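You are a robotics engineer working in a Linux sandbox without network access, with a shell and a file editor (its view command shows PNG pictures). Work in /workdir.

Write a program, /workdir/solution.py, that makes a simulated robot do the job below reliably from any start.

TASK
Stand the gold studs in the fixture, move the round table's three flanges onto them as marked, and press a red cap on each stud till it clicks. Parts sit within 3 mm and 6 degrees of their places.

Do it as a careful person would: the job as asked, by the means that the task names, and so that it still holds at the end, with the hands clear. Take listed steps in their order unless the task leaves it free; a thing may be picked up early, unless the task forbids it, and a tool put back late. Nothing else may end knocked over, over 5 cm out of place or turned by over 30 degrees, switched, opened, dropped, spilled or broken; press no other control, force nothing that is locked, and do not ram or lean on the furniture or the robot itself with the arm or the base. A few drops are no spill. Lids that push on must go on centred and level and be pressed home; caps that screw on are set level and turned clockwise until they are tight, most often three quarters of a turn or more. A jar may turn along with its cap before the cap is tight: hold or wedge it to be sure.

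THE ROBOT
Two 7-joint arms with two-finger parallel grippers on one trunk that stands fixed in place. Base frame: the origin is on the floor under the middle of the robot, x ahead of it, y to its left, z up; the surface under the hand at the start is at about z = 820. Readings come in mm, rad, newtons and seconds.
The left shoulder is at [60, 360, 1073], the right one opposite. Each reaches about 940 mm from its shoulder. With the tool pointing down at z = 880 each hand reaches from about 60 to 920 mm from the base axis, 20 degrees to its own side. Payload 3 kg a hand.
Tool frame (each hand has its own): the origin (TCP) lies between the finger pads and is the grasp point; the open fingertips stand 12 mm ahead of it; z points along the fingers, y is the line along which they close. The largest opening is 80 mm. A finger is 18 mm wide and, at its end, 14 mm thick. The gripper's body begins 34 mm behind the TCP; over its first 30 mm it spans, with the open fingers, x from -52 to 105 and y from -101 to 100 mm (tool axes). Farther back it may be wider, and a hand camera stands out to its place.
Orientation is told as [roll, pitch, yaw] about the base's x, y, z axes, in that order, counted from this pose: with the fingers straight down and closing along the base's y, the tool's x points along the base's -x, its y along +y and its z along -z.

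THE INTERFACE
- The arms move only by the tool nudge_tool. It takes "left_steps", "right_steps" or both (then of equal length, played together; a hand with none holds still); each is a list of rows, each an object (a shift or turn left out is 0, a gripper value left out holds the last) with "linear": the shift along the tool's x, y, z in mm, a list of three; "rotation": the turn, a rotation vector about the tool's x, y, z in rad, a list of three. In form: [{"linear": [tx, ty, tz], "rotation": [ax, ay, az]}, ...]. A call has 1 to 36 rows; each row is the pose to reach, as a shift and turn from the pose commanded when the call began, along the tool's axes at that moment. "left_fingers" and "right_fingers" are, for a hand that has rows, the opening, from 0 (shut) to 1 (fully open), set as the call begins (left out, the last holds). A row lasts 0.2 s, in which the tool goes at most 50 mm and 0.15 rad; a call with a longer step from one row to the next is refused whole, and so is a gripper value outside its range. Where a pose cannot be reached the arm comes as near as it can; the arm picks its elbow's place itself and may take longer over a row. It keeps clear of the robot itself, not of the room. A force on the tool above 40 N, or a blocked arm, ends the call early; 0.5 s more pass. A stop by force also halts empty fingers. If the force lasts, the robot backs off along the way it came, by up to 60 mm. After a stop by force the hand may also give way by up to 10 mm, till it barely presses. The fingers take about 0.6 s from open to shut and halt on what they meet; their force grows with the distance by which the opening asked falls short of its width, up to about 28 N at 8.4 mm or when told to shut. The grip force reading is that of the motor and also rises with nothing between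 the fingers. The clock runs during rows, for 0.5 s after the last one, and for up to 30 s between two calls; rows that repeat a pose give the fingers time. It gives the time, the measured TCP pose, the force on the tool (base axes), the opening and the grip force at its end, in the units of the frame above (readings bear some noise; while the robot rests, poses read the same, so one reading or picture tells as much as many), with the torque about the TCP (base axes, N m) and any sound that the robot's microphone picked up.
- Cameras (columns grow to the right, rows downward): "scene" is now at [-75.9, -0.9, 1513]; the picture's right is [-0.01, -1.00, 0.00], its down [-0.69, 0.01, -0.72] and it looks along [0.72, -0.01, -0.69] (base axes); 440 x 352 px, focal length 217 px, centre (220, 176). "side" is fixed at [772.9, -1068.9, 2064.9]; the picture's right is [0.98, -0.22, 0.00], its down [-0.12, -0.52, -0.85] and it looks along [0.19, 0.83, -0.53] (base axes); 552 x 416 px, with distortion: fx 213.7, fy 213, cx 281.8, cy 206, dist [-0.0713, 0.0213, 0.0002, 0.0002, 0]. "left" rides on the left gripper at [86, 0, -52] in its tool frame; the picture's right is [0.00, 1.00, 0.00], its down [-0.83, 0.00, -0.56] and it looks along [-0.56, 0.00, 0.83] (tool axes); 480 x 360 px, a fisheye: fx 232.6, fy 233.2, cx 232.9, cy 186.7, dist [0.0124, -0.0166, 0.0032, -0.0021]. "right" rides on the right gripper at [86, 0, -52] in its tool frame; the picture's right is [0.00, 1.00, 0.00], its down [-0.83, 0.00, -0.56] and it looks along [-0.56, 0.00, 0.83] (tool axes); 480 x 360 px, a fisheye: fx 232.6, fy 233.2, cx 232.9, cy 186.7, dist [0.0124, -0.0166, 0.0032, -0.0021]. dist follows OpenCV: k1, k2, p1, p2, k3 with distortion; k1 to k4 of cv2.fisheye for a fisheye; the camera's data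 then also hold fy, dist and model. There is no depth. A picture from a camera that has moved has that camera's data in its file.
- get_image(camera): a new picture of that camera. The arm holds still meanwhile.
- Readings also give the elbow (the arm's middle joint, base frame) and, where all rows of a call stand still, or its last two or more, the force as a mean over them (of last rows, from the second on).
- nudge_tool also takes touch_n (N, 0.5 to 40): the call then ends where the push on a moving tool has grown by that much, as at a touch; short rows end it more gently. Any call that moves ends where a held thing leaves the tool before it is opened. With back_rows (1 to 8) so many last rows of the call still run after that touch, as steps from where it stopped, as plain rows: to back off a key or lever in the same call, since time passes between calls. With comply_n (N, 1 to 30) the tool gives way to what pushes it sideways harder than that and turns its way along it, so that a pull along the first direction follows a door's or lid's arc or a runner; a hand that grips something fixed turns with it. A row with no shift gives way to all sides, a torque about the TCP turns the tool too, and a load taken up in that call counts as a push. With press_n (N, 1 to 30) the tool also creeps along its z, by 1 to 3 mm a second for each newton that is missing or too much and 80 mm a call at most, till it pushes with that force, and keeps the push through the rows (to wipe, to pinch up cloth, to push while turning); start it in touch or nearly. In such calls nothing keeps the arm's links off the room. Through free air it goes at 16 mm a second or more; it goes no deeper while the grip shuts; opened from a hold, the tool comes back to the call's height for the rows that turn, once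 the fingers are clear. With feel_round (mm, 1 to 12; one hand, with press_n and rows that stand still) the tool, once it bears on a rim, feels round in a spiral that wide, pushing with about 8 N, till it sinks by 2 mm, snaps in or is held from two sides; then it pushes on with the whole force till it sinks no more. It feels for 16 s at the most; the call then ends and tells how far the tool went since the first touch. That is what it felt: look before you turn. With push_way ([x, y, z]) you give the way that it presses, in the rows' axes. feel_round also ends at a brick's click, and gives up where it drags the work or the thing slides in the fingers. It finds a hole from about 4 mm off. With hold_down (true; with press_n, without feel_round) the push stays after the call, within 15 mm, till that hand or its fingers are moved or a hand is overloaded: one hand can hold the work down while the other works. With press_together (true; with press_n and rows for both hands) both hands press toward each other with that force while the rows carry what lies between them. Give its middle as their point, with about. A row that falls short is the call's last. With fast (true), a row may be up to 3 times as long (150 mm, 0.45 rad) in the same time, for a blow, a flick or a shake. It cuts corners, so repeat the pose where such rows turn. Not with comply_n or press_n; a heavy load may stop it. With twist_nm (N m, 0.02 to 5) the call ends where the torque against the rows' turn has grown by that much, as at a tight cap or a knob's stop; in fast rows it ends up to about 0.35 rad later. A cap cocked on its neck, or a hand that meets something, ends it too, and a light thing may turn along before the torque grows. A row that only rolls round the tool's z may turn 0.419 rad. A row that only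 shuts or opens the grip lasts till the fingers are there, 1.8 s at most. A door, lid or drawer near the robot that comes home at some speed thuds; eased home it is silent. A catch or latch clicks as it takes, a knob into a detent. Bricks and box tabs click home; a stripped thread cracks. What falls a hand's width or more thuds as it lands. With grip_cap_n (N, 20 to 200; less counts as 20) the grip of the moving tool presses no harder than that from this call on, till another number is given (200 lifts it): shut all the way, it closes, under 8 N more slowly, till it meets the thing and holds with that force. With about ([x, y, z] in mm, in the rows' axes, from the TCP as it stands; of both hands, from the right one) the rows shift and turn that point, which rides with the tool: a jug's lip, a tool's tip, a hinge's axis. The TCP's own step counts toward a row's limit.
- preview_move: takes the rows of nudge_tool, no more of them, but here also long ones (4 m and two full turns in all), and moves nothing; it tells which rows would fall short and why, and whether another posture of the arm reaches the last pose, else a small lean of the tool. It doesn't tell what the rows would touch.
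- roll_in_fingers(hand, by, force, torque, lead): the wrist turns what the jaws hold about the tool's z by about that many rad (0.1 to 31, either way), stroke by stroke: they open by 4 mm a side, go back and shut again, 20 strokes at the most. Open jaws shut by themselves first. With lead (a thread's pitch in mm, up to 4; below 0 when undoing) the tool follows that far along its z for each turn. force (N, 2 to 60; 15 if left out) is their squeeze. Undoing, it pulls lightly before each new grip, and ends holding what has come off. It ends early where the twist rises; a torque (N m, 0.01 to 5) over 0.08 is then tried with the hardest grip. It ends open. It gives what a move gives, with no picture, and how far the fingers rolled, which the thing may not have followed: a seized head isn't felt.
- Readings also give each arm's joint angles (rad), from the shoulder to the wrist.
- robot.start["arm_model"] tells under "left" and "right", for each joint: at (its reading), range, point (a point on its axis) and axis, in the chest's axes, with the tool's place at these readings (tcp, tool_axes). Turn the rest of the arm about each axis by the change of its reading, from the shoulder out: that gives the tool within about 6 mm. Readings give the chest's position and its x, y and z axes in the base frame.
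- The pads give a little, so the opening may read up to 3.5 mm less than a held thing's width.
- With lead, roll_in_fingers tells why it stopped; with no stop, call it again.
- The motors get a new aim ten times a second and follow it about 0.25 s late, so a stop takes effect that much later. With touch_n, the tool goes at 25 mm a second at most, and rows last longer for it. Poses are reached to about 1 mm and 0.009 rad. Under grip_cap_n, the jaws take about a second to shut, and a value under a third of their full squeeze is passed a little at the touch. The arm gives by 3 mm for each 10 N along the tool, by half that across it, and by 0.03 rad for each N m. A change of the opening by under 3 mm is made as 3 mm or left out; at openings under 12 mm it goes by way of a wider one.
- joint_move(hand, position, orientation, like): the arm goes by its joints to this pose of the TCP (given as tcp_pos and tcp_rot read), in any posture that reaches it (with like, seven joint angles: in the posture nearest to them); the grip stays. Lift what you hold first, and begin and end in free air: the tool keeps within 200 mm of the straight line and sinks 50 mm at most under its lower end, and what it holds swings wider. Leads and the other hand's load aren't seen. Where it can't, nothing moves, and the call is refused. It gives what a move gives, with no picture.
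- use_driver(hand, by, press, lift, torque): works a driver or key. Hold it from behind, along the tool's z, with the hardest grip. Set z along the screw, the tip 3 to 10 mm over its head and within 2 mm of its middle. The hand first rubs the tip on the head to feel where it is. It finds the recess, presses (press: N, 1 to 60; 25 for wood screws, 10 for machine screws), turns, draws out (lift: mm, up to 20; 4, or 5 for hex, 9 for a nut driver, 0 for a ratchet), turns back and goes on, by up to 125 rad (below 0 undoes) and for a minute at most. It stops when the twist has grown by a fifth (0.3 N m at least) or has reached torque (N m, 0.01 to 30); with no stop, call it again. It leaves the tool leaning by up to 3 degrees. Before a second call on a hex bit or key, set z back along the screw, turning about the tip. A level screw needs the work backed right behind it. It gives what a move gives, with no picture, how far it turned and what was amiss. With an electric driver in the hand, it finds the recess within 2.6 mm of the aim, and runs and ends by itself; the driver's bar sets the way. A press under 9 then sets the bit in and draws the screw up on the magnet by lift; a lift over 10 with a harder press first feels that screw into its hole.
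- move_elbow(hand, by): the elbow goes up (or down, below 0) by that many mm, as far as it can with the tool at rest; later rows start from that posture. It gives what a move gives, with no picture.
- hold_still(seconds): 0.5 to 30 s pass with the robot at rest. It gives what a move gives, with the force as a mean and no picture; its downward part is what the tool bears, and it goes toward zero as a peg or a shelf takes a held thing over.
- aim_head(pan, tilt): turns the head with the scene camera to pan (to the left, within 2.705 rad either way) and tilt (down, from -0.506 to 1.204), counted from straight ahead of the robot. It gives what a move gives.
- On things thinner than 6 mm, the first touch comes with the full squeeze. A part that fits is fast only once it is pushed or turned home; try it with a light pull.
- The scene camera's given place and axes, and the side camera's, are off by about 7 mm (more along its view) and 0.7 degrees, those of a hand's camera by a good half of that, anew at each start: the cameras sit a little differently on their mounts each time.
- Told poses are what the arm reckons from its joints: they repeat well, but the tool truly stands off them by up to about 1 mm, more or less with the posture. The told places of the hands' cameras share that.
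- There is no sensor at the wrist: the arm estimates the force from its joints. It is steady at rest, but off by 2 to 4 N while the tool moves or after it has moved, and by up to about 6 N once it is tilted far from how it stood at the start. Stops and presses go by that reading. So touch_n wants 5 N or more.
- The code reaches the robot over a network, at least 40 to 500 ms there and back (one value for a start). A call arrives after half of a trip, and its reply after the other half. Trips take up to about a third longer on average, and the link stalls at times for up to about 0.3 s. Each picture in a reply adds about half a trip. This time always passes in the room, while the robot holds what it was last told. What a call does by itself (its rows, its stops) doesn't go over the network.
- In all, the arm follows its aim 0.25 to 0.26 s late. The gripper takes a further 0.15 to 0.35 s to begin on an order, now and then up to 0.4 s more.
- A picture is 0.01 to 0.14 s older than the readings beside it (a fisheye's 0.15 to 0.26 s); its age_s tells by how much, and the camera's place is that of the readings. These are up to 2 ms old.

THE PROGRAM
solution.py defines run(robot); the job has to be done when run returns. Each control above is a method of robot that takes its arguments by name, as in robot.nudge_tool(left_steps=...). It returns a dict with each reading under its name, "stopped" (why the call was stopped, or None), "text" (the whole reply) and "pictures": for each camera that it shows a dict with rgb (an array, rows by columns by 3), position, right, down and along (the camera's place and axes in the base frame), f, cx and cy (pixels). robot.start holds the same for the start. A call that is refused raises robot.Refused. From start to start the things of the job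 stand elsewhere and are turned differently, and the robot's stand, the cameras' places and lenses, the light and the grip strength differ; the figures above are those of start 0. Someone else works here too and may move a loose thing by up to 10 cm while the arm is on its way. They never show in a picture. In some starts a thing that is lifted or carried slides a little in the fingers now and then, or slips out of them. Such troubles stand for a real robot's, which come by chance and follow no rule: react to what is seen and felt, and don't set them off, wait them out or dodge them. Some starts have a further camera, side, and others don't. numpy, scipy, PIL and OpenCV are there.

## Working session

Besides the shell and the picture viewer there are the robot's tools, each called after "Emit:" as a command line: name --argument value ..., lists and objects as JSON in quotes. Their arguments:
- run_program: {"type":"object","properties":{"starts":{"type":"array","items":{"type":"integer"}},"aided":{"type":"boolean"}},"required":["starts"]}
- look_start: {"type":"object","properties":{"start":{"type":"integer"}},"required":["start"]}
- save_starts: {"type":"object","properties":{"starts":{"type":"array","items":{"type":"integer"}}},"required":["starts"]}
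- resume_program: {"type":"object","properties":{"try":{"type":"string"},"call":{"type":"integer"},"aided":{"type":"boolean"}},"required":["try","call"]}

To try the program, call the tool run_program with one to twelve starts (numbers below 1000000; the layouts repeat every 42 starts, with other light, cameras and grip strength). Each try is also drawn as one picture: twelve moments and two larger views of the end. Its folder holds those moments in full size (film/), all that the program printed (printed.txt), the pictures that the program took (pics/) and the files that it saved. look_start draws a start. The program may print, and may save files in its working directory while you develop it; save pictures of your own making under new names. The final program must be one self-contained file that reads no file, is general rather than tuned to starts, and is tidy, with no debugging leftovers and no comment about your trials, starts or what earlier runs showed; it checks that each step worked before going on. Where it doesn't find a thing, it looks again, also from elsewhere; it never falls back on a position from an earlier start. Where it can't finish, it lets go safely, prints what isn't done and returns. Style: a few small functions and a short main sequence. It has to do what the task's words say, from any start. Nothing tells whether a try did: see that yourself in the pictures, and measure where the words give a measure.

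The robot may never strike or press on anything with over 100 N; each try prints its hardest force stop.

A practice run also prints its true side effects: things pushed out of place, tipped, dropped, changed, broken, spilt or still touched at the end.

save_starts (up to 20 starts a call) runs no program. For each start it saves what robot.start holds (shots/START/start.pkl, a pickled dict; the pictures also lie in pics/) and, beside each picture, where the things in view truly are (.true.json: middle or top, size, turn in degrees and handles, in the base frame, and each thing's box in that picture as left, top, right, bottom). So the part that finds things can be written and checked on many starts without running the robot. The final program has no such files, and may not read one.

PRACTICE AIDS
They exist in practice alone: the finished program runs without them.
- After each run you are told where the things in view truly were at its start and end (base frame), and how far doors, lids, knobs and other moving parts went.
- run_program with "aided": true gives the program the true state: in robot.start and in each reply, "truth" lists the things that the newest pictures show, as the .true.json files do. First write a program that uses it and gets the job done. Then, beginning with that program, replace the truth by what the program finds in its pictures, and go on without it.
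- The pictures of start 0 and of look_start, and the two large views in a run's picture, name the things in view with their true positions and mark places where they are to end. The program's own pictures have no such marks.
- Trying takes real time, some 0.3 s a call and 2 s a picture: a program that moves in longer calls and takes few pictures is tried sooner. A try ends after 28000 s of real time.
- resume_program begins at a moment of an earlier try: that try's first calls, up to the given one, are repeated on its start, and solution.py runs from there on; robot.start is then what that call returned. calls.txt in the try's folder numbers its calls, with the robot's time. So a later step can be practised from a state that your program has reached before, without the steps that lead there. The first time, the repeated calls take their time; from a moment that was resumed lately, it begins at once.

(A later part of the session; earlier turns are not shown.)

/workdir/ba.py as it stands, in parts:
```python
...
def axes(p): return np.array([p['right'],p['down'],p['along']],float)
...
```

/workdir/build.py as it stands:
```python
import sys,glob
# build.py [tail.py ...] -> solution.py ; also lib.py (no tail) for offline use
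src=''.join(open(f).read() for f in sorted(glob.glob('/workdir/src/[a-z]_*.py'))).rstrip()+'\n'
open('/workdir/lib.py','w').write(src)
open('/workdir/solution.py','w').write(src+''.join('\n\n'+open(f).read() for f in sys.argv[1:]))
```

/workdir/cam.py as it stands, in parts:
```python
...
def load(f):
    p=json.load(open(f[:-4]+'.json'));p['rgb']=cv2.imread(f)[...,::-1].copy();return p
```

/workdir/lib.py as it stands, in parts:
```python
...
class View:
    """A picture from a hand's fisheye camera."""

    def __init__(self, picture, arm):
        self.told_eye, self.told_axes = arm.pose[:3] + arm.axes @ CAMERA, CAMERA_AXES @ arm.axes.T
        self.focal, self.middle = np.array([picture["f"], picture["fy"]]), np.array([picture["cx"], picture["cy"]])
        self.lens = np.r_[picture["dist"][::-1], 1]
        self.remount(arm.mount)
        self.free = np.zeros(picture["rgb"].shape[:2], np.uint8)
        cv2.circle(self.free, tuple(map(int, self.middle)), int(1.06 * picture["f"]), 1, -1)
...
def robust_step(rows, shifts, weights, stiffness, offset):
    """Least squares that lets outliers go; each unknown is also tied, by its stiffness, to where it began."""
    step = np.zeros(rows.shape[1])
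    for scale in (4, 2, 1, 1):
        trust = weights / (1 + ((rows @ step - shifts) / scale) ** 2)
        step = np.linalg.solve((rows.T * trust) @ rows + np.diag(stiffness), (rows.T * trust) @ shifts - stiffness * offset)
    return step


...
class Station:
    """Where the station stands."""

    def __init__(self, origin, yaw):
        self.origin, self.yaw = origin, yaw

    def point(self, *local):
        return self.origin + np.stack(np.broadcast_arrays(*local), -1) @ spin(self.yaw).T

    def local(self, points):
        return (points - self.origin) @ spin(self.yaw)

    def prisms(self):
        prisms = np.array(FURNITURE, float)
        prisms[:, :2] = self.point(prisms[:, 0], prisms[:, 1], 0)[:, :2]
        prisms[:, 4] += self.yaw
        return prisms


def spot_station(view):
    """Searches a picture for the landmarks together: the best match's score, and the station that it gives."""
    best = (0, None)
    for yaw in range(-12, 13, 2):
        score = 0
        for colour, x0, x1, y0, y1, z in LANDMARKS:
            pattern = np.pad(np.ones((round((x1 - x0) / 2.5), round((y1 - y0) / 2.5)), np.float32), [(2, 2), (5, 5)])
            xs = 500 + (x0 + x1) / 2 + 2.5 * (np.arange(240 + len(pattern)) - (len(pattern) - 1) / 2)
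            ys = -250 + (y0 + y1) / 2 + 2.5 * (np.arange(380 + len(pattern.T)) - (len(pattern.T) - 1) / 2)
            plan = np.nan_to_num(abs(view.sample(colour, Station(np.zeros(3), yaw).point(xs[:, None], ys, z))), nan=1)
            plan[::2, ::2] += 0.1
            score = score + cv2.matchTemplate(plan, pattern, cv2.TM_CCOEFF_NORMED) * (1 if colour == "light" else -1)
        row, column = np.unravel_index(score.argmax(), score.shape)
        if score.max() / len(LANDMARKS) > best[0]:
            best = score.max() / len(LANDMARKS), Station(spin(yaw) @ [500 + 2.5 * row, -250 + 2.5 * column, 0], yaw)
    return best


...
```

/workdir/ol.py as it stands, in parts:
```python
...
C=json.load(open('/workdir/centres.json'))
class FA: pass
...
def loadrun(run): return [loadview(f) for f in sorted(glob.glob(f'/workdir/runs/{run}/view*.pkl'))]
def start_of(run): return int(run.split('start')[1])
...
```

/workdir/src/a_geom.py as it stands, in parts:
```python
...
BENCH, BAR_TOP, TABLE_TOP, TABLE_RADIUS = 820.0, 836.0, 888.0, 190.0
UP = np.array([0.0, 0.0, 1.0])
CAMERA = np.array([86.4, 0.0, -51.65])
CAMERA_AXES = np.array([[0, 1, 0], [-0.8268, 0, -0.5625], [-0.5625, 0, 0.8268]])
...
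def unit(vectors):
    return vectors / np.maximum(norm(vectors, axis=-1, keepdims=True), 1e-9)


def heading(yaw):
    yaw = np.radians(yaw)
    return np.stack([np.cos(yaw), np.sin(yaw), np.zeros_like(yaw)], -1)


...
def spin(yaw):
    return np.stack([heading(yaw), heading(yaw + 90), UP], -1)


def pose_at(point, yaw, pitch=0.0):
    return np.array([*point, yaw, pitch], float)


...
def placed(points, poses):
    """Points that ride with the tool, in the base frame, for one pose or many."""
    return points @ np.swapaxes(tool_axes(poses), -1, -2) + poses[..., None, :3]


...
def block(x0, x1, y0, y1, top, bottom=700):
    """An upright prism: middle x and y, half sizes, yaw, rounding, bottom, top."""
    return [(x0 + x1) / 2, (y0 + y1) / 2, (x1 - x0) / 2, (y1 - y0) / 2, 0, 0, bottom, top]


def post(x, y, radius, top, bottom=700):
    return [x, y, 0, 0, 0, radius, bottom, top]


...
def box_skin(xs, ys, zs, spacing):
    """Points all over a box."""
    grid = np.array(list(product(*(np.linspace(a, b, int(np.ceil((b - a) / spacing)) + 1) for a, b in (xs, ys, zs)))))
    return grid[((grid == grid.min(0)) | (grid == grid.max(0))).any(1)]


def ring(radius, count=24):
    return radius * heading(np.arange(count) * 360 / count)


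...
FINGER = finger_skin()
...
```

View /workdir/v/m1.png

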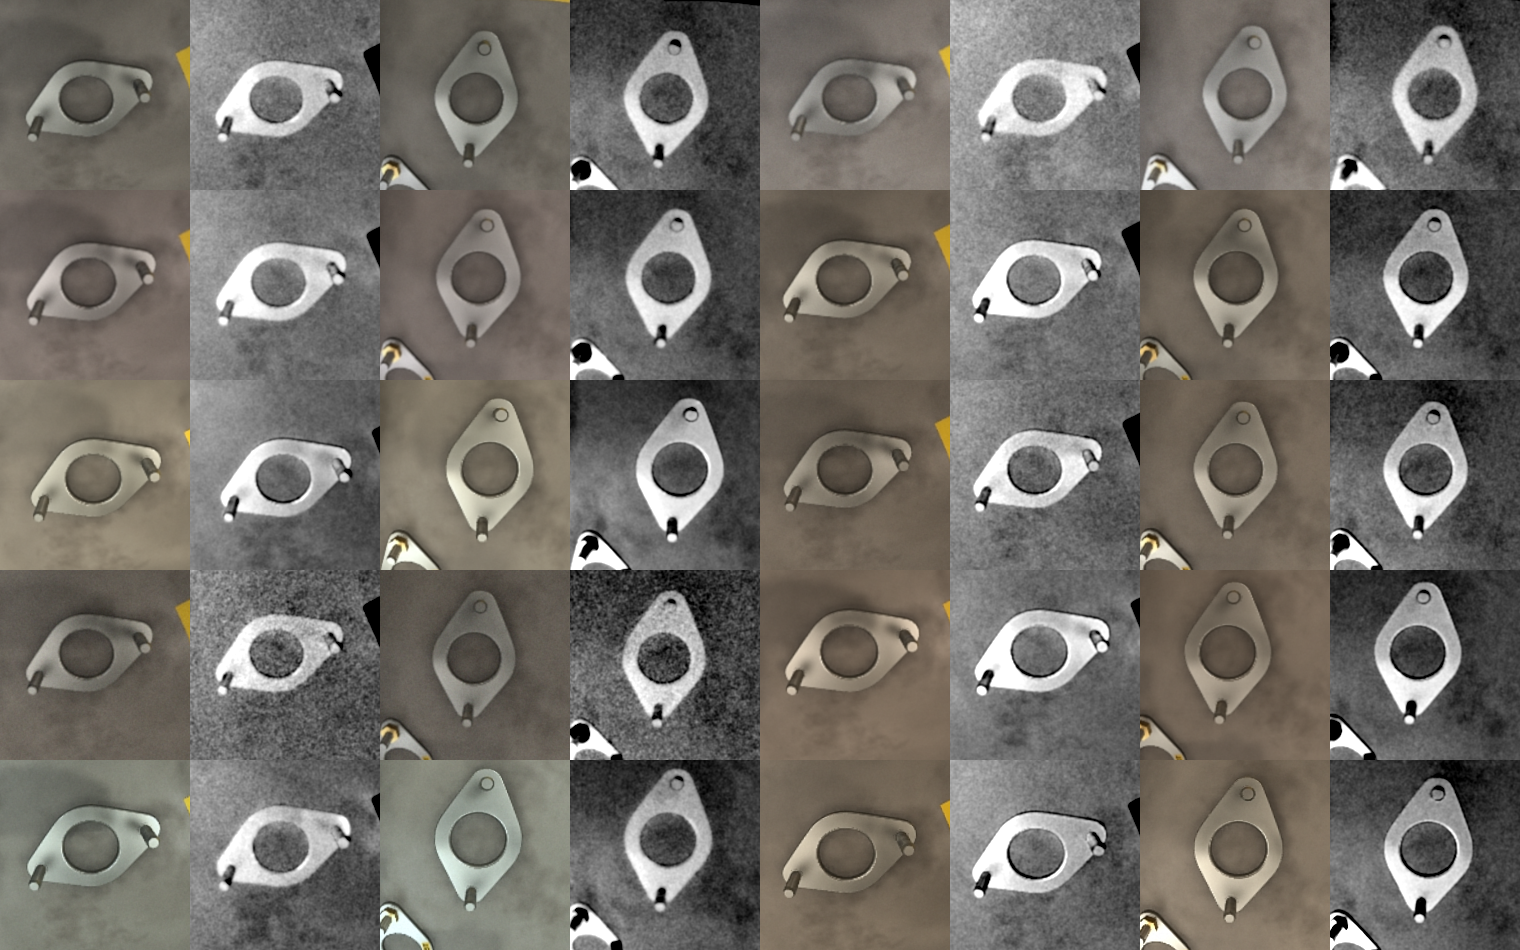

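```bash
cd /workdir; cat > src/c_view.py <<'E'


# ---------------------------------------------------------------- pictures

def colour_map(rgb, free, colour):
    """How much each pixel has of a colour, with the bench taken as grey."""
    smooth = cv2.GaussianBlur(rgb.astype(np.float32), (0, 0), 0.6)
    smooth /= np.median(smooth[free], 0)
    if colour in ("light", "dark"):
        return smooth.mean(2) * (1 if colour == "light" else -1)
    red, green, blue = np.moveaxis(smooth, 2, 0) / (smooth.max(2) + 0.35)
    warm, yellow = red - green, green - blue
    if colour == "steel":
        return np.clip(14 * (blue - red), -0.7, 1.3)
    return np.clip({"gold": np.minimum(3.5 * yellow + 7 * np.minimum(warm, 0), 5.5 * yellow - 4 * warm),
                    "red": 2.4 * warm - 5 * abs(yellow),
                    "copper": np.minimum(8 * warm - 4 * yellow, 9 * yellow),
                    "blue": 3.5 * (blue - red)}[colour], 0, 1)


def first_hits(eye, rays, prisms):
    """How far each ray goes before it meets a prism; these are plain blocks and posts."""
    depth = np.full(len(rays), 3000, np.float32)
    for x, y, half_x, half_y, yaw, radius, bottom, top in prisms:
        start = ((eye - [x, y, (bottom + top) / 2]) @ spin(yaw)).astype(np.float32)
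        way = (rays @ spin(yaw) + 1e-7).T.astype(np.float32)
        middle = -start[:, None] / way
        half = np.float32([[half_x + radius], [half_y + radius], [(top - bottom) / 2]]) / abs(way)
        if radius:
            level = way[0] ** 2 + way[1] ** 2
            middle[0] = -(start[:2] @ way[:2]) / level
            half[0] = np.sqrt(np.maximum(middle[0] ** 2 - (start[:2] @ start[:2] - radius ** 2) / level, 0))
        enters, leaves = (middle - half).max(0), (middle + half).min(0)
        depth = np.where((0 < enters) & (enters < leaves), np.minimum(depth, enters), depth)
    return depth


class View:
    """A picture from a hand's fisheye camera."""

    def __init__(self, picture, arm):
        self.tcp, self.tool, self.width = arm.pose[:3], arm.axes, arm.width
        self.focal, self.middle = np.array([picture["f"], picture["fy"]]), np.array([picture["cx"], picture["cy"]])
        self.lens = np.r_[picture["dist"][::-1], 1]
        self.rgb, self.depth, self.maps = picture["rgb"], None, {}
        self.remount(arm.mount)

    def remount(self, mount):
        """Corrects the camera's nominal place by a shift and a turn in its own axes."""
        self.eye = self.tcp + self.tool @ (CAMERA + mount[:3] @ CAMERA_AXES)
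        self.axes = Rotation.from_rotvec(mount[3:]).as_matrix().T @ CAMERA_AXES @ self.tool.T
        free = np.zeros(self.rgb.shape[:2], np.uint8)
        cv2.circle(free, tuple(map(int, self.middle)), int(1.06 * self.focal[0]), 1, -1)
        finger, levels = FINGER + [0, self.width / 2, 0], np.unique(FINGER[:, 2])
        for piece, pair in product((finger, finger * [1, -1, 1]), zip(levels, levels[1:])):
            self.cover(free, piece[np.isin(piece[:, 2], pair)] @ self.tool.T + self.tcp)
        palm = self.project(box_skin((21, 21), (-150, 150), (-37, -37), 10) @ self.tool.T + self.tcp)
        cv2.fillPoly(free, [np.vstack([palm, palm[::-1] + [0, 200]]).astype(np.int32)], 0)
        self.free = cv2.erode(free, np.ones((3, 3), np.uint8), borderValue=0) > 0

    def furnish(self, prisms):
        """Works out how far each pixel sees; it is 0 where the hand or the lens's rim is in the way."""
        height, width = self.free.shape
        pixels = np.mgrid[0.5:height:2, 0.5:width:2][::-1].reshape(2, -1).T
        depth = first_hits(self.eye, self.rays(pixels), prisms).reshape(height // 2, width // 2)
        self.depth = cv2.resize(depth, (width, height)) * self.free
        return self

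    def cover(self, mask, points):
        cv2.fillConvexPoly(mask, cv2.convexHull(self.project(points).round().astype(np.int32)), 0)

    def project(self, points):
        local = (points - self.eye) @ self.axes.T
        aside = np.maximum(np.hypot(local[..., 0], local[..., 1]), 1e-9)
        angle = np.minimum(np.arctan2(aside, local[..., 2]), 1.5)
        return self.middle + self.focal * local[..., :2] * (angle * np.polyval(self.lens, angle ** 2) / aside)[..., None]

    def rays(self, pixels):
        flat = (pixels - self.middle) / self.focal
        angle = bent = np.minimum(norm(flat, axis=-1, keepdims=True), 1.5)
        for _ in range(5):
            angle = bent / np.polyval(self.lens, angle ** 2)
        return np.concatenate([unit(flat) * np.sin(angle), np.cos(angle)], -1) @ self.axes

    def map(self, colour):
        if colour not in self.maps:
            self.maps[colour] = colour_map(self.rgb, self.free, colour)
        return self.maps[colour]

    def sample(self, colour, points, hiding=True):
        """The colour at points in space; not a number where they are hidden."""
        pixels = self.project(points).reshape(len(points), -1, 2).astype(np.float32)
        values = cv2.remap(self.map(colour), pixels, None, cv2.INTER_LINEAR, borderValue=np.nan)
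        if hiding:
            depth = cv2.remap(self.depth, pixels, None, cv2.INTER_NEAREST)
            values[norm(points - self.eye, axis=-1).reshape(depth.shape) > depth + 4] = np.nan
        return values.reshape(points.shape[:-1])

    def edge_shifts(self, colour, points, normals, reach):
        """For outline points: how many pixels along their normals the colour falls most steeply, and by how much."""
        pixel = norm(points - self.eye, axis=1) / self.focal[0]
        steps = np.arange(-reach - 1.5, reach + 1.6, 0.5)
        profile = self.sample(colour, points[:, None] + (pixel[:, None] * steps)[..., None] * normals[:, None], False)
        falls = np.nan_to_num(profile[:, :-4] - profile[:, 4:])
        best = 1 + np.argmax(falls[:, 1:-1] * (1 - 0.4 * (steps[3:-3] / reach) ** 2), 1)
        before, fall, after = (falls[np.arange(len(best)), best + k] for k in (-1, 0, 1))
        fraction = np.clip((after - before) / (2 * np.maximum(2 * fall - before - after, 1e-6)), -1, 1)
        return steps[best + 2] + 0.5 * fraction, fall

    def blobs(self, colour, parts):
        """The patches of a colour that the parts do not explain: where each one's ray ends, and its area in mm²."""
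        unexplained = np.ones(self.free.shape, np.uint8)
        for part in parts:
            self.cover(unexplained, part.points())
        mask = (self.map(colour) > 0.6) & (0 < self.depth) & (self.depth < 450)
        _, _, sizes, middles = cv2.connectedComponentsWithStats(mask & cv2.erode(unexplained, np.ones((5, 5), np.uint8)))
        for size, (u, v) in zip(sizes[1:, cv2.CC_STAT_AREA], middles[1:]):
            depth = self.depth[round(v), round(u)]
            if size > 10 and depth > 0:
                yield self.eye + depth * self.rays(np.array([u, v])), size * (depth / self.focal[0]) ** 2
E
cat > src/d_station.py <<'E'


# ---------------------------------------------------------------- the station, measured from the round table's axis

FIXTURE_X, SEATS_Y = -240.0, (150.0, 25.0, -100.0)
LANDMARKS = [("light", -277.4, -262.2, y - 37.3, y + 37.3, 824.4) for y in SEATS_Y] + [
    ("dark", -140.6, -119.6, -294.5, -205.5, 860.5), ("light", -275.0, -195.0, -501.0, -337.0, 828.0)]
BAR = ("light", -261.1, -218.9, -161.2, 211.4, BAR_TOP)
PAD = np.array([[9.5, 1.5, 8.7], [9.5, 8.8, 8.7], [9.5, 8.8, -5.4], [-9.5, 8.8, -5.4], [-9.5, 1.5, -5.4]])
FURNITURE = [
    block(-2000, 2000, -2000, 2000, BENCH),
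    post(0, 0, TABLE_RADIUS, TABLE_TOP, 876), post(0, 0, 72, 876), block(-90, 90, -90, 90, 830),
    block(-278, -205, -161, 211, 824), block(-261, -219, -161, 211, BAR_TOP),
    block(-227.5, -112.5, -311, -188.5, 860), post(-184, -223, 17, 885), post(-174, -205, 8, 885), post(-184, -284, 13, 872),
    post(-105, -405, 45, 870), block(-275, -195, -501, -337, 828), block(-15, 200, -470, -280, 890),
]


class Station:
    """Where the station stands."""

    def __init__(self, origin, yaw):
        self.origin, self.yaw = origin, yaw

    def point(self, *local):
        return self.origin + np.stack(np.broadcast_arrays(*local), -1) @ spin(self.yaw).T

    def local(self, points):
        return (points - self.origin) @ spin(self.yaw)

    def prisms(self):
        prisms = np.array(FURNITURE, float)
        prisms[:, :2] = self.point(prisms[:, 0], prisms[:, 1], 0)[:, :2]
        prisms[:, 4] += self.yaw
        return prisms


def spot_station(view):
    """Searches a picture for the landmarks together: the best match's score, and the station that it gives."""
    best = (0, None)
    for yaw in range(-12, 13, 2):
        score = 0
        for colour, x0, x1, y0, y1, z in LANDMARKS:
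            pattern = np.pad(np.ones((round((x1 - x0) / 2.5), round((y1 - y0) / 2.5)), np.float32), [(2, 2), (5, 5)])
            xs = 500 + (x0 + x1) / 2 + 2.5 * (np.arange(240 + len(pattern)) - (len(pattern) - 1) / 2)
            ys = -250 + (y0 + y1) / 2 + 2.5 * (np.arange(380 + len(pattern.T)) - (len(pattern.T) - 1) / 2)
            plan = np.nan_to_num(abs(view.sample(colour, Station(np.zeros(3), yaw).point(xs[:, None], ys, z))), nan=1)
            plan[::2, ::2] += 0.1
            score = score + cv2.matchTemplate(plan, pattern, cv2.TM_CCOEFF_NORMED) * (1 if colour == "light" else -1)
        row, column = np.unravel_index(score.argmax(), score.shape)
        if score.max() / len(LANDMARKS) > best[0]:
            best = score.max() / len(LANDMARKS), Station(spin(yaw) @ [500 + 2.5 * row, -250 + 2.5 * column, 0], yaw)
    return best


def outline(corners, eye):
    """Points along a line through the corners, and the normals to their right as the eye sees them."""
    sides = [(np.linspace(a, b, int(norm(b - a) / 10) + 6)[1:-1], b - a) for a, b in zip(corners, corners[1:])]
    return np.vstack([points for points, _ in sides]), np.vstack([unit(np.cross(way, eye - points)) for points, way in sides])


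def edge_rows(view, colour, points, normals, reach, station=None):
    """One equation for each edge point: how the mount and the station move it, its offset in pixels, and a weight."""
    shifts, falls = view.edge_shifts(colour, points, normals, reach)
    rows = np.c_[-normals @ view.axes.T, -np.cross(points - view.eye, normals) @ view.axes.T, np.zeros((len(points), 3))]
    if station:
        rows[:, 6:] = np.c_[normals[:, :2], np.radians(np.cross(points - station.origin, normals)[:, 2])]
    return np.c_[rows * view.focal[0] / norm(points - view.eye, axis=1, keepdims=True), shifts, np.clip(falls / 0.25, 0, 1)]


def pad_rows(view, reach):
    pad = PAD + [0, view.width / 2, 0]
    return np.vstack([edge_rows(view, "dark", *outline(corners @ view.tool.T + view.tcp, view.eye), reach)
                      for corners in (pad[::-1], pad * [1, -1, 1])]) * ([1] * 10 + [5])


def landmark_rows(view, station, reach):
    found = [np.zeros((0, 11))]
    for colour, x0, x1, y0, y1, z in LANDMARKS + [BAR]:
        points, normals = outline(station.point(np.r_[x0, x1, x1, x0, x0], np.r_[y0, y0, y1, y1, y0], z), view.eye)
        seen = np.isfinite(view.sample(colour, points)) & (norm(points - view.eye, axis=1) < 350)
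        if seen.any():
            found.append(edge_rows(view, colour, points[seen], normals[seen], reach, station))
    return np.vstack(found)


def robust_step(found, stiffness, offset):
    """Least squares that lets outliers go; each unknown is also tied, by its stiffness, to where it began."""
    rows, shifts, weights, step = found[:, :9], found[:, 9], found[:, 10], np.zeros(9)
    for scale in (4, 2, 1, 1):
        trust = weights / (1 + ((rows @ step - shifts) / scale) ** 2)
        step = np.linalg.solve((rows.T * trust) @ rows + np.diag(stiffness), (rows.T * trust) @ shifts - stiffness * offset)
    return step


def calibrate(arm, views, station, settled):
    """Fits the camera's mount to the finger pads and the landmarks, and with it the station's place unless that is settled.

    Tells which share of the edge points agree."""
    for pads, marks in ((18, 0), (9, 0), (4, 0), (3, 14), (3, 10), (3, 6), (3, 4), (2, 2), (2, 2)):
        if marks in (14, 4):
            for view in views:
                view.furnish(station.prisms())
        found = np.vstack([pad_rows(view, pads) for view in views] + [landmark_rows(view, station, marks) for view in views if marks])
        stiffness = np.array([0.1] * 3 + [2e5 if 0 < marks < 5 else 1e8] * 3 + [1e9 if settled else 1e-3] * 3)
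        step = robust_step(found, stiffness, np.r_[arm.mount, 0, 0, 0])
        arm.mount = arm.mount + step[:6]
        station.origin, station.yaw = station.origin + [*step[6:8], 0], station.yaw + step[8]
        for view in views:
            view.remount(arm.mount)
    return np.mean((abs(found[:, 9]) < 1) & (found[:, 10] > 0.3))
E
cat > src/e_parts.py <<'E'


# ---------------------------------------------------------------- parts

def rod(radius, ends, levels):
    return np.vstack([ring(radius, 10) @ spin(18.0 * level) + z * UP for level, z in enumerate(np.linspace(*ends, levels))])


def flange_outline(offset):
    """Points round a flange and round its middle hole, moved out of the metal by the offset."""
    normals = heading(np.r_[0:61.1:30.5, 61.1, 61.1, 61.1, 61.1, 75.5])
    quarter = np.array([[46.0, 0, 0]]) * np.r_[1, 1, 1, 0.75, 0.5, 0.25, 0, 0][:, None]
    quarter = quarter + normals * (35.5 + offset - quarter[:, :1] * 22.5 / 46)
    quarters = [quarter * [x, y, 1] for x, y in product((1, -1), repeat=2)]
    return np.vstack(quarters + [ring(22.5 - offset, 16)])


COLOURS = {"stud": "gold", "cap": "red", "brass": "gold", "copper": "copper", "blue": "blue", "rake": "steel"}
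FLANGES = ("brass", "copper", "blue")
PLATE = np.vstack([flange_outline(0) + 3 * UP, flange_outline(0) - 3 * UP])
SKINS = {"stud": np.vstack([rod(9, (15.5, 18.5), 3), rod(5, (-18.5, 10), 6)]), "cap": rod(7, (-12, 12), 6),
         "rake": np.vstack([PLATE] + [rod(5, (-31, -8), 4) + [x, 0, 0] for x in (-46, 46)]), **dict.fromkeys(FLANGES, PLATE)}
INNER, OUTER = (np.vstack([flange_outline(sign * offset) for offset in (1.2, 4)]) for sign in (-1, 1))
POSTURES = {"stud": ((0, [0]), (-97, range(0, 360, 30))), "cap": ((0, [0]), (-90, range(0, 180, 30)))}


class Part:
    """A loose part, with a pose like a hand's: it stands at pitch 0, and lying, its foot points along the yaw."""

    def __init__(self, kind, pose):
        self.kind, self.pose, self.flat = kind, pose, kind not in POSTURES
        self.fixed = False

    @property
    def lying(self):
        return abs(self.pose[4]) > 45

    def points(self):
        return placed(SKINS[self.kind], self.pose)

    def prisms(self):
        (x, y, z, yaw, pitch), top = self.pose, self.points()[:, 2].max()
        if self.flat:
            studs = [post(*(self.pose[:2] + end * heading(yaw)[:2]), 5, top) for end in (-46, 46) if self.kind == "rake"]
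            return [post(x, y, 35.5, z + 3), [x, y, 46, 0, yaw, 13, 700, z + 3], [x, y, 25, 0, yaw, 25, 700, z + 3]] + studs
        if self.kind == "cap":
            return [[x, y, 12, 7, yaw, 0, 700, top] if self.lying else post(x, y, 7, top)]
        if self.lying:
            return [[x, y, 18.5, 5, yaw, 0, 700, z + 6], [*placed(17 * UP[None], self.pose)[0, :2], 2, 9, yaw, 0, 700, top]]
        return [post(x, y, 9, z - 15), post(x, y, 5, top)]

    def evidence(self, view, poses, stride=1):
        """For each pose and sample point: how well the picture bears it out; not a number where it cannot tell."""
        colour, lift = COLOURS[self.kind], -3 * UP * (self.kind == "rake")
        if self.flat:
            return (view.sample(colour, placed(INNER[::stride] + lift, poses))
                    - view.sample(colour, placed(OUTER[::stride] + lift, poses)))
        return view.sample(colour, placed(SKINS[self.kind][::stride], poses)) - 0.4

    def choose(self, views, poses, stride=1):
        """Takes the pose that matches best."""
        scores = sum(np.nan_to_num(self.evidence(view, poses, stride)).mean(1) / norm(view.eye - self.pose[:3]) for view in views)
        self.pose = poses[np.argmax(scores)]
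        return scores.max()

    def fit(self, views, level=False):
        """Moves the pose to the best match nearby; a level fit keeps the height and the pitch."""
        steps = [4, 4, 0 if level else 3, 5 if self.flat else 15 * self.lying, 0 if level else 2 if self.flat else 6 * self.lying]
        moves = np.array(list(product(*([0, -step, step] if step else [0] for step in steps))))
        for scale in (1, 1, 0.5, 0.5, 0.25, 0.25, 0.12, 0.12, 0.06, 0.06):
            score = self.choose(views, self.pose + scale * moves)
        return score

    def support(self, views):
        """How much of the part is in sight, summed over the views, and how well that much matches."""
        evidence = np.hstack([self.evidence(view, self.pose[None])[0] for view in views])
        seen = np.isfinite(evidence)
        return seen.mean() * len(views), evidence[seen].sum() / max(seen.sum(), 1)

    def shows_in(self, views):
        seen, match = self.support(views)
        return seen > 0.35 and match > 0.3


def best_part(kind, views, centres):
    """The part of this kind, about one of the centres, that matches the views best."""
    found = []
    for pitch, yaws in POSTURES.get(kind, [(0, range(0, 180, 10))]):
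        part = Part(kind, pose_at(centres.mean(0), 0, pitch))
        part.choose(views, np.array([pose_at(centre, yaw, pitch) for centre in centres for yaw in yaws]), 3)
        found.append((part.fit(views), part))
    return max(found, key=lambda pair: pair[0])[1]


def grid(reach, step):
    return np.array([[x, y, 0] for x, y in product(np.arange(-reach, reach + 1, step), repeat=2)])


def discover(kind, views, known, allowed):
    """The parts of a kind that the views show, besides the known ones, at allowed places."""
    found, flat = [], kind in FLANGES
    for view in views:
        for spot, area in view.blobs(COLOURS[kind], known + found):
            if area < (500 if flat else 40) or not allowed(kind, spot):
                continue
            back = (view.eye - spot) / (view.eye - spot)[2]
            centres = np.vstack([spot + rise * back + (grid(36, 6) if flat else grid(5, 5))
                                 for rise in ([5] if flat else [1, 7, 13, 19, 25])])
            near = sorted(views, key=lambda other: norm(other.eye - spot))
            near = [other for other in near if np.isfinite(other.sample("light", centres)).mean() > 0.3][:4] or [view]
            part = best_part(kind, near, centres)
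            if part.shows_in(near) and allowed(kind, part.pose[:3]) and all(
                    norm(part.pose[:3] - other.pose[:3]) > 10 for other in known + found):
                found.append(part)
    return found
E
python build.py; cat >> ol.py <<'E'
ALL=json.load(open('/workdir/all_truth.json'))
KIND={'gold stud':'stud','red thread cap':'cap','brass flange':'brass','copper flange':'copper','blue flange':'blue','bare studded flange':'rake'}
def calibrated(run):
    V=loadrun(run); s=start_of(run)%42; V[0].furnish([block(-2000,2000,-2000,2000,BENCH)]); sc,S=spot_station(V[0]); info=[]
    for side in('left','right'):
        a=FA(); a.mount=np.zeros(6); vs=[v for v in V[1:] if v.side==side]
        info.append((calibrate(a,vs,S,side=='right'),a.mount))
    return V[1:],S,info
E
cat > t_cal.py <<'E'
from ol import *
MO=pickle.load(open('mounts.pkl','rb'))
for r in sorted(r.split('/')[-1] for r in glob.glob('runs/019_*')):
    t=time.time(); V,S,info=calibrated(r)
    print(r,S.origin[:2]-C[str(start_of(r))],round(S.yaw,2),*[(round(float(q),2),(m-MO[r,s])[:3],np.degrees(m-MO[r,s])[3:]) for (q,m),s in zip(info,('left','right'))],round(time.time()-t,1))
E
python t_cal.py | sed 's/array//g'
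```

```text
019_start12 [0.39 0.43] 0.05 (0.84, ([-0.09,  0.04,  0.09]), ([-0.04,  0.07,  0.05])) (0.84, ([0.13, 0.08, 0.02]), ([-0.  , -0.06,  0.03])) 3.5
019_start14 [-0.27 -0.33] 0.08 (0.89, ([-0.19,  0.29, -0.08]), ([ 0.13,  0.08, -0.03])) (0.89, ([-0.12,  0.15,  0.03]), ([ 0.03,  0.04, -0.03])) 3.3
019_start18 [ 0.22 -0.08] 0.03 (0.94, ([-0.02,  0.09,  0.07]), ([-0.02,  0.  , -0.02])) (0.96, ([0.04, 0.21, 0.06]), ([ 0.05, -0.02,  0.01])) 3.2
019_start19 [-0.73  1.08] 0.17 (0.86, ([-0.43,  0.47, -0.27]), ([ 0.27,  0.18, -0.08])) (0.86, ([-0.07,  0.09,  0.  ]), ([-0.  ,  0.02, -0.03])) 3.3
019_start21 [ 0.44 -0.76] -0.06 (0.96, ([ 0.11, -0.14,  0.14]), ([-0.13, -0.07,  0.01])) (0.83, ([ 0.21, -0.03,  0.06]), ([-0.07, -0.11,  0.04])) 3.3
019_start3 [-0.37  1.1 ] 0.14 (0.92, ([-0.28,  0.29, -0.08]), ([ 0.13,  0.14, -0.06])) (0.75, ([-0.05,  0.19,  0.03]), ([0.05, 0.03, 0.01])) 3.2
019_start33 [-0.63 -1.64] -0.16 (0.93, ([ 0.32,  0.47, -0.19]), ([ 0.26, -0.14,  0.05])) (0.67, ([-0.39,  0.31, -0.03]), ([ 0.13,  0.12, -0.16])) 3.2
019_start37 [ 0.12 -0.01] 0.01 (0.89, ([0.06, 0.13, 0.04]), ([ 0.02, -0.02,  0.02])) (0.93, ([ 0.17,  0.18, -0.03]), ([ 0.03, -0.1 , -0.02])) 2.4
019_start38 [0.48 0.86] 0.05 (0.93, ([-0.03,  0.02,  0.13]), ([-0.06,  0.03,  0.01])) (0.79, ([-0.01, -0.15,  0.19]), ([-0.18,  0.03,  0.04])) 2.7
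019_start4 [-0.1  -0.24] 0.01 (0.92, ([ 0.01,  0.26, -0.01]), ([ 0.1 ,  0.  , -0.02])) (0.95, ([0.04, 0.13, 0.04]), ([ 0.01, -0.02,  0.  ])) 3.0
019_start40 [ 0.13 -0.24] -0.01 (0.95, ([0.07, 0.1 , 0.04]), ([ 0.01, -0.02,  0.01])) (0.84, ([0.05, 0.1 , 0.02]), ([ 0.01, -0.03, -0.01])) 3.2
019_start41 [0.22 0.35] 0.06 (0.92, ([-0.13,  0.08,  0.07]), ([-0.02,  0.06, -0.02])) (0.9, ([0.08, 0.08, 0.06]), ([-0.02, -0.04,  0.05])) 3.1
```

```bash
cd /workdir; python - <<'E'
s=open('src/d_station.py').read()
a=s.index("def calibrate(")
s=s[:a]+'''def calibrate(arm, views, station):
    """Fits the camera's mount and the station's place to the finger pads and the landmarks.

    Gives the station as this arm sees it, and the share of the edge points that agree."""
    for pads, marks in ((18, 0), (9, 0), (4, 0), (3, 14), (3, 10), (3, 6), (3, 4), (2, 2), (2, 2)):
        found = [pad_rows(view, pads) for view in views]
        found += [landmark_rows(view.furnish(station.prisms()) if marks in (14, 4) else view, station, marks)
                  for view in views if marks]
        found = np.vstack(found)
        step = robust_step(found, np.repeat([0.1, 2e5 if 0 < marks < 5 else 1e8, 0.01], 3), np.r_[arm.mount, 0, 0, 0])
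        arm.mount, station = arm.mount + step[:6], Station(station.origin + [*step[6:8], 0], station.yaw + step[8])
        for view in views:
            view.remount(arm.mount)
    return station, np.mean((abs(found[:, 9]) < 1) & (found[:, 10] > 0.3))
'''
open('src/d_station.py','w').write(s)
s=open('ol.py').read()
s=s.replace("        info.append((calibrate(a,vs,S,side=='right'),a.mount))","        S2,q=calibrate(a,vs,S); info.append((q,a.mount,S2))\n        if side=='left': S=S2")
open('ol.py','w').write(s)
E
python build.py; cat > t_det.py <<'E'
from ol import *
import sys
E=[]
for r in sys.argv[1:] or sorted(r.split('/')[-1] for r in glob.glob('runs/019_*')):
    V,S,info=calibrated(r); t=time.time()
    def allowed(kind,p):
        x,y,z=S.local(p)
        if kind in FLANGES: return np.hypot(x,y)<190 and z>880
        return -520<x<-40 and -720<y<260 and z<875
    parts=[]
    for k in FLANGES+('stud','cap'): parts+=discover(k,V,parts,allowed)
    print(r,[round(float(i[0]),2) for i in info],info[1][2].origin-S.origin,round(time.time()-t,1))
    T=list(ALL[str(start_of(r))]); used=set()
    for p in parts:
        c=[(norm(np.array(t['centre'])-p.pose[:3]),i) for i,t in enumerate(T) if KIND[t['name']]==p.kind]; d,i=min(c); t=T[i]
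        sup=np.round(p.support(V),2)
        if d>8: print('   FALSE',p.kind,S.local(p.pose[:3]),p.pose[3:],sup); continue
        used.add(i); ey=(p.pose[3]-t['yaw']-(0 if p.flat else 90)+90)%180-90 if p.flat or p.lying else 0
        e=p.pose[:3]-t['centre']; E.append([*e,ey,*sup,['stud','cap',*FLANGES].index(p.kind)])
        if d>2.2 or abs(ey)>4 or p.lying!=(t['tilt']>45): print('   off',p.kind,S.local(p.pose[:3]),e,round(ey,1),round(p.pose[4]),t['tilt'],sup)
    for i,t in enumerate(T):
        if i not in used: print('   MISSED',t['name'],S.local(np.array(t['centre'])),t['tilt'])
E=np.array(E)
for k in range(5): print(k,E[E[:,-1]==k].mean(0),E[E[:,-1]==k].std(0),E[E[:,-1]==k].min(0)[4:6])
E
python t_det.py
```

```text
019_start12 [0.84, 0.93] [ 0.76 -0.43  0.  ] 2.6
   off brass [  53.81 -131.81  893.35] [ 2.31 -0.33 -0.65] -0.4 2 4 [5.38 0.29]
   off copper [  1.17 143.05 891.45] [ 1.43  1.48 -2.55] -0.5 0 5 [4.79 0.28]
   FALSE stud [ -96.   -142.03  828.35] [0. 0.] [2.91 0.51]
   FALSE stud [-266.06 -622.28  828.89] [0. 0.] [4.33 0.42]
   off cap [-134.86 -107.28  825.06] [ 3.62 -0.96 -1.94] -6.5 -85 90 [6.5  0.36]
   off cap [-167.26   20.32  825.99] [ 2.11  1.61 -1.01] -1.5 -90 90 [4.97 0.34]
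   off cap [-273.52 -205.49  826.84] [ 1.04 -1.29 -0.16] -7.3 -77 90 [11.92  0.29]
   off cap [ -90.6  -253.6   826.01] [ 0.    0.76 -0.99] -13.4 -112 90 [5.47 0.39]
   MISSED gold stud [-265.92 -623.2   838.  ] 0
   MISSED gold stud [ -97.51 -141.35  838.  ] 0
019_start14 [0.89, 0.92] [-0.54  0.84  0.  ] 4.6
   FALSE stud [-124.42  -73.14  829.69] [0. 0.] [3.18 0.48]
   off cap [-181.12 -440.14  829.58] [0.23 0.28 2.58] 0 0 90 [8.43 0.31]
   MISSED gold stud [-124.83  -73.5   838.  ] 0
   MISSED gold stud [-298.91 -129.25  827.  ] 97
   MISSED copper flange [ 13.39  86.31 893.  ] 4
   MISSED gold stud [ -88.1  -265.55  827.  ] 97
019_start18 [0.94, 0.96] [-0.06 -0.28  0.  ] 2.6
   off blue [-128.15   -0.21  893.85] [ 0.07 -0.35  2.85] 0.0 -1 0 [9.01 0.45]
   FALSE stud [-138.24  -86.91  829.15] [0. 0.] [3.83 0.53]
   off stud [ -93.47 -213.01  829.23] [-0.15 -1.13  2.23] 3.8 -114 97 [5.07 0.24]
   off stud [ -92.98 -313.3   835.41] [ 0.39  0.58 -2.59] 0 0 0 [6.94 0.38]
   off stud [-140.39  -87.93  842.42] [-2.13 -1.07  4.42] 0 0 0 [5.51 0.33]
   FALSE stud [-191.71 -601.65  828.73] [0. 0.] [5.31 0.48]
   FALSE stud [-128.74 -582.23  828.82] [0. 0.] [5.26 0.42]
   off cap [-278.91 -552.97  827.52] [-0.42 -0.18  0.52] 5.8 -105 90 [8.17 0.37]
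   off cap [-231.13 -572.22  826.57] [ 0.36 -0.4  -0.43] 5.1 -78 90 [8.65 0.38]
   off cap [-169.31 -564.82  827.05] [-0.82  0.02  0.05] -6.5 -79 90 [8.27 0.37]
   MISSED gold stud [-191.51 -602.83  838.  ] 0
   MISSED gold stud [-128.5  -581.86  838.  ] 0
019_start19 [0.86, 0.96] [-0.3  -0.66  0.  ] 2.5
   off copper [ 47.94  87.71 890.44] [-0.06 -0.07 -3.56] -0.4 -1 3 [4.77 0.37]
   off blue [-98.7   41.44 892.48] [-1.56 -0.78  1.48] -0.2 -2 0 [8.04 0.43]
   off stud [-258.39 -221.65  835.86] [ 0.55 -0.36 -2.14] 0 0 0 [11.34  0.36]
   off stud [-257.48 -282.16  825.65] [ 0.65  0.13 -1.35] -32.4 -101 97 [8.48 0.29]
   FALSE stud [-110.11  -68.99  829.62] [ 196.95 -114.64] [4.57 0.26]
   FALSE stud [-133.19 -570.49  828.81] [0. 0.] [4.84 0.48]
   off cap [-129.63 -133.82  827.82] [-0.96  0.86  0.82] 16.3 -100 90 [7.35 0.36]
   off cap [-230.62 -603.69  827.68] [ 0.48 -0.31  0.68] -9.3 -73 90 [7.7  0.38]
   MISSED gold stud [-133.   -570.68  838.  ] 0
   MISSED gold stud [-107.48  -69.75  838.  ] 0
019_start21 [0.96, 0.94] [-1.55  1.73  0.  ] 3.0
   off copper [ 33.57  79.24 891.12] [ 2.09 -0.56 -1.88] 2.2 -2 4 [4.22 0.45]
   off blue [-123.2   -47.82  897.07] [ 0.18 -0.44  3.07] -0.2 -1 0 [9.77 0.47]
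   FALSE stud [-132.68  -82.62  829.13] [0. 0.] [2.92 0.5 ]
   off stud [-133.48  -83.13  842.06] [-1.14 -1.74  4.06] 0 0 0 [3.98 0.38]
   off cap [-283.48 -212.73  827.53] [-0.29  0.83  0.53] 5.1 -109 90 [10.98  0.34]
   off cap [ -79.32 -264.01  825.13] [-1.19  2.32 -1.87] -4.1 -79 90 [6.32 0.35]
   off cap [-233.79 -480.42  837.05] [-0.9   1.09  2.05] 0 0 90 [7.95 0.26]
   MISSED gold stud [-124.4   -31.38  838.  ] 0
019_start3 [0.92, 0.94] [ 0.02 -1.38  0.  ] 2.9
   off stud [-267.88 -205.03  836.08] [ 1.26 -0.6  -1.92] 0 0 0 [10.92  0.37]
   FALSE stud [-259.77 -244.79  827.5 ] [0. 0.] [6.13 0.48]
   FALSE stud [-100.7   -89.85  829.1 ] [0. 0.] [2.7  0.49]
   off cap [-159.99  -48.48  827.42] [-0.24  2.22  0.42] -22.2 -68 90 [7.4  0.38]
   off cap [ -91.77 -333.07  828.72] [-1.31 -0.2   1.72] 0 0 90 [6.17 0.32]
   off cap [-228.22 -380.6   837.22] [ 0.36 -0.07  2.22] 0 0 90 [8.88 0.26]
   off cap [-225.33 -496.26  835.92] [-0.46 -1.73  0.92] -8.4 -113 90 [8.88 0.3 ]
   off cap [-159.59 -325.24  829.45] [ 0.85 -0.54  2.45] 0 0 90 [6.43 0.39]
   MISSED gold stud [-101.86  -90.84  838.  ] 0
019_start33 [0.93, 0.97] [0.98 1.56 0.  ] 2.6
   off copper [ 11.65  81.5  894.74] [-2.74 -3.18  0.74] 0.4 -1 5 [6.98 0.29]
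   off blue [-128.4    -0.38  893.13] [-1.02 -1.64  2.13] -0.3 -1 0 [9.16 0.46]
   FALSE stud [ -91.52 -323.31  823.08] [0. 0.] [3.5  0.49]
   off stud [ -90.52 -323.73  842.74] [-0.09 -0.11  4.74] 0 0 0 [7.18 0.31]
   off cap [-179.53 -156.77  826.45] [-0.61 -1.89 -0.55] 6.4 -100 90 [9.7  0.44]
   off cap [-281.54  -93.63  829.67] [-0.43 -0.45 -0.33] -87.4 -109 106 [11.63  0.4 ]
   off cap [-257.76 -297.15  829.07] [-0.26 -0.04  2.07] 0 0 90 [7.87 0.38]
   off cap [ -92.9  -275.6   825.62] [-0.33  2.03 -1.38] 1.0 -76 90 [5.3  0.34]
019_start37 [0.89, 0.92] [-0.38 -0.17  0.  ] 2.5
   off stud [-138.06 -155.91  830.24] [-0.91  1.06 -7.76] 0 0 0 [5.02 0.49]
   off stud [-165.16 -337.24  827.04] [-0.99  6.73  0.04] 16.8 -108 97 [1.33 0.17]
   FALSE stud [-118.11 -502.48  821.86] [133.2  -88.72] [0.97 0.34]
   off cap [-223.62 -364.81  835.54] [-0.45  2.15  0.54] 40.2 -113 90 [2.62 0.33]
   off cap [-283.27 -519.55  829.64] [-1.08  2.4   2.64] 36.7 -113 90 [2.98 0.41]
   off cap [-235.2  -593.89  829.22] [-1.99  2.07  2.22] 19.0 -107 90 [2.98 0.42]
   off cap [-177.32 -515.26  829.45] [-2.13  1.7   2.45] 62.9 -113 90 [2.98 0.45]
   MISSED gold stud [-140.2  -576.97  838.  ] 0
   MISSED gold stud [-124.19 -494.97  838.  ] 0
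   MISSED gold stud [ -79.16 -273.98  827.  ] 97
019_start38 [0.93, 0.96] [-1.41 -0.57  0.  ] 3.7
   off brass [  13.69 -140.69  890.81] [ 0.3   0.18 -2.19] -0.3 -2 3 [4.93 0.4 ]
   off blue [-128.03   -0.68  894.31] [0.45 0.07 3.31] -1.2 -2 0 [7.3  0.38]
   FALSE stud [-125.96  -90.11  828.28] [ 188.4  -115.72] [4.66 0.21]
   off stud [-244.77 -253.49  836.1 ] [ 1.94  0.15 -1.9 ] 0 0 0 [7.07 0.33]
   off stud [-278.03 -297.64  835.42] [-0.27 -1.03 -2.58] 0 0 0 [5.52 0.32]
   FALSE stud [-160.41 -597.78  829.09] [0. 0.] [4.44 0.41]
   off stud [-136.44 -557.77  835.68] [-0.44 -0.04 -2.32] 0 0 0 [6.28 0.31]
   off cap [ -85.15 -210.27  829.1 ] [3.52 2.52 2.1 ] -59.2 -111 90 [2.7  0.29]
   off cap [-273.71 -534.34  826.85] [ 0.27  0.27 -0.15] 4.1 -105 90 [7.33 0.36]
   off cap [-231.36 -538.31  827.83] [-0.38  0.34  0.83] -7.2 -108 90 [7.8  0.39]
   off cap [-166.6  -331.63  827.68] [ 1.19 -0.92  0.68] 4.8 -109 90 [5.65 0.37]
   MISSED gold stud [-160.04 -598.72  838.  ] 0
019_start4 [0.92, 0.95] [0.16 0.02 0.  ] 2.7
   off stud [-144.7   -24.33  830.07] [-0.8  -0.6  -7.93] 0 0 0 [3.19 0.49]
   off cap [-165.18 -128.67  826.84] [ 0.74  1.05 -0.16] 7.1 -98 90 [9.28 0.4 ]
   off cap [-174.7  -608.49  827.46] [-0.69 -0.77  0.46] 9.3 -108 90 [6.83 0.39]
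   off cap [-122.47 -620.9   827.27] [-0.47 -2.17  0.27] 2.8 -105 90 [6.87 0.4 ]
019_start40 [0.95, 0.95] [-0.74  1.49  0.  ] 2.6
   FALSE stud [-114.98  -37.3   826.2 ] [ 23.4  -73.84] [4.03 0.26]
   off stud [ -87.98 -120.36  840.46] [-0.88  0.42  2.46] 0 0 0 [2.2  0.36]
   off cap [-123.09 -120.27  828.15] [-0.99  0.51  1.15] -15.8 -72 90 [6.38 0.31]
   off cap [-152.8  -334.42  828.97] [-0.75  1.37  1.97] 0 0 90 [6.32 0.35]
   off cap [-250.79 -623.7   827.04] [0.2  1.12 0.04] 6.9 -77 90 [6.12 0.21]
019_start41 [0.92, 0.94] [-0.07 -0.76  0.  ] 2.8
   FALSE stud [ -92.65 -317.83  826.89] [0. 0.] [4.49 0.48]
   off stud [ -90.96 -107.71  830.29] [-1.64 -0.45 -7.71] -10.1 -80 0 [3.38 0.28]
   off cap [-211.16 -149.61  829.6 ] [ 1.2   1.53 -1.4 ] 3.8 -97 90 [8.35 0.4 ]
   off cap [-142.34  -98.6   826.1 ] [ 2.97 -0.39 -0.9 ] 7.6 -101 90 [7.48 0.36]
   off cap [-279.74  -33.68  831.75] [ 0.51 -0.61  0.75] 32.7 -113 111 [10.27  0.39]
   off cap [-257.21 -202.49  826.91] [ 1.21 -1.4  -0.09] 6.6 -108 90 [11.55  0.41]
   off cap [-257.16 -542.14  827.09] [-0.4  -0.05  0.09] -4.5 -100 90 [8.75 0.39]
   MISSED gold stud [ -92.54 -317.26  838.  ] 0
0 [-0.19  0.08 -0.66 -0.38  7.39  0.35  0.  ] [0.76 1.16 2.26 5.03 2.14 0.05 0.  ] [1.33 0.17]
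1 [-0.04  0.3   0.32  0.52  7.53  0.36  1.  ] [ 1.05  1.06  1.01 17.34  2.07  0.05  0.  ] [2.62 0.21]
2 [-0.26 -0.38 -0.42 -0.61  5.28  0.35  2.  ] [1.   0.51 0.97 0.95 0.9  0.07 0.  ] [3.72 0.26]
3 [ 0.23 -0.29 -1.24 -0.53  5.66  0.32  3.  ] [1.44 1.12 1.14 1.38 1.12 0.06 0.  ] [3.59 0.27]
4 [-0.43 -0.31  1.77 -0.24  8.84  0.43  4.  ] [0.52 0.59 0.92 0.58 0.69 0.03 0.  ] [7.3  0.38]
```

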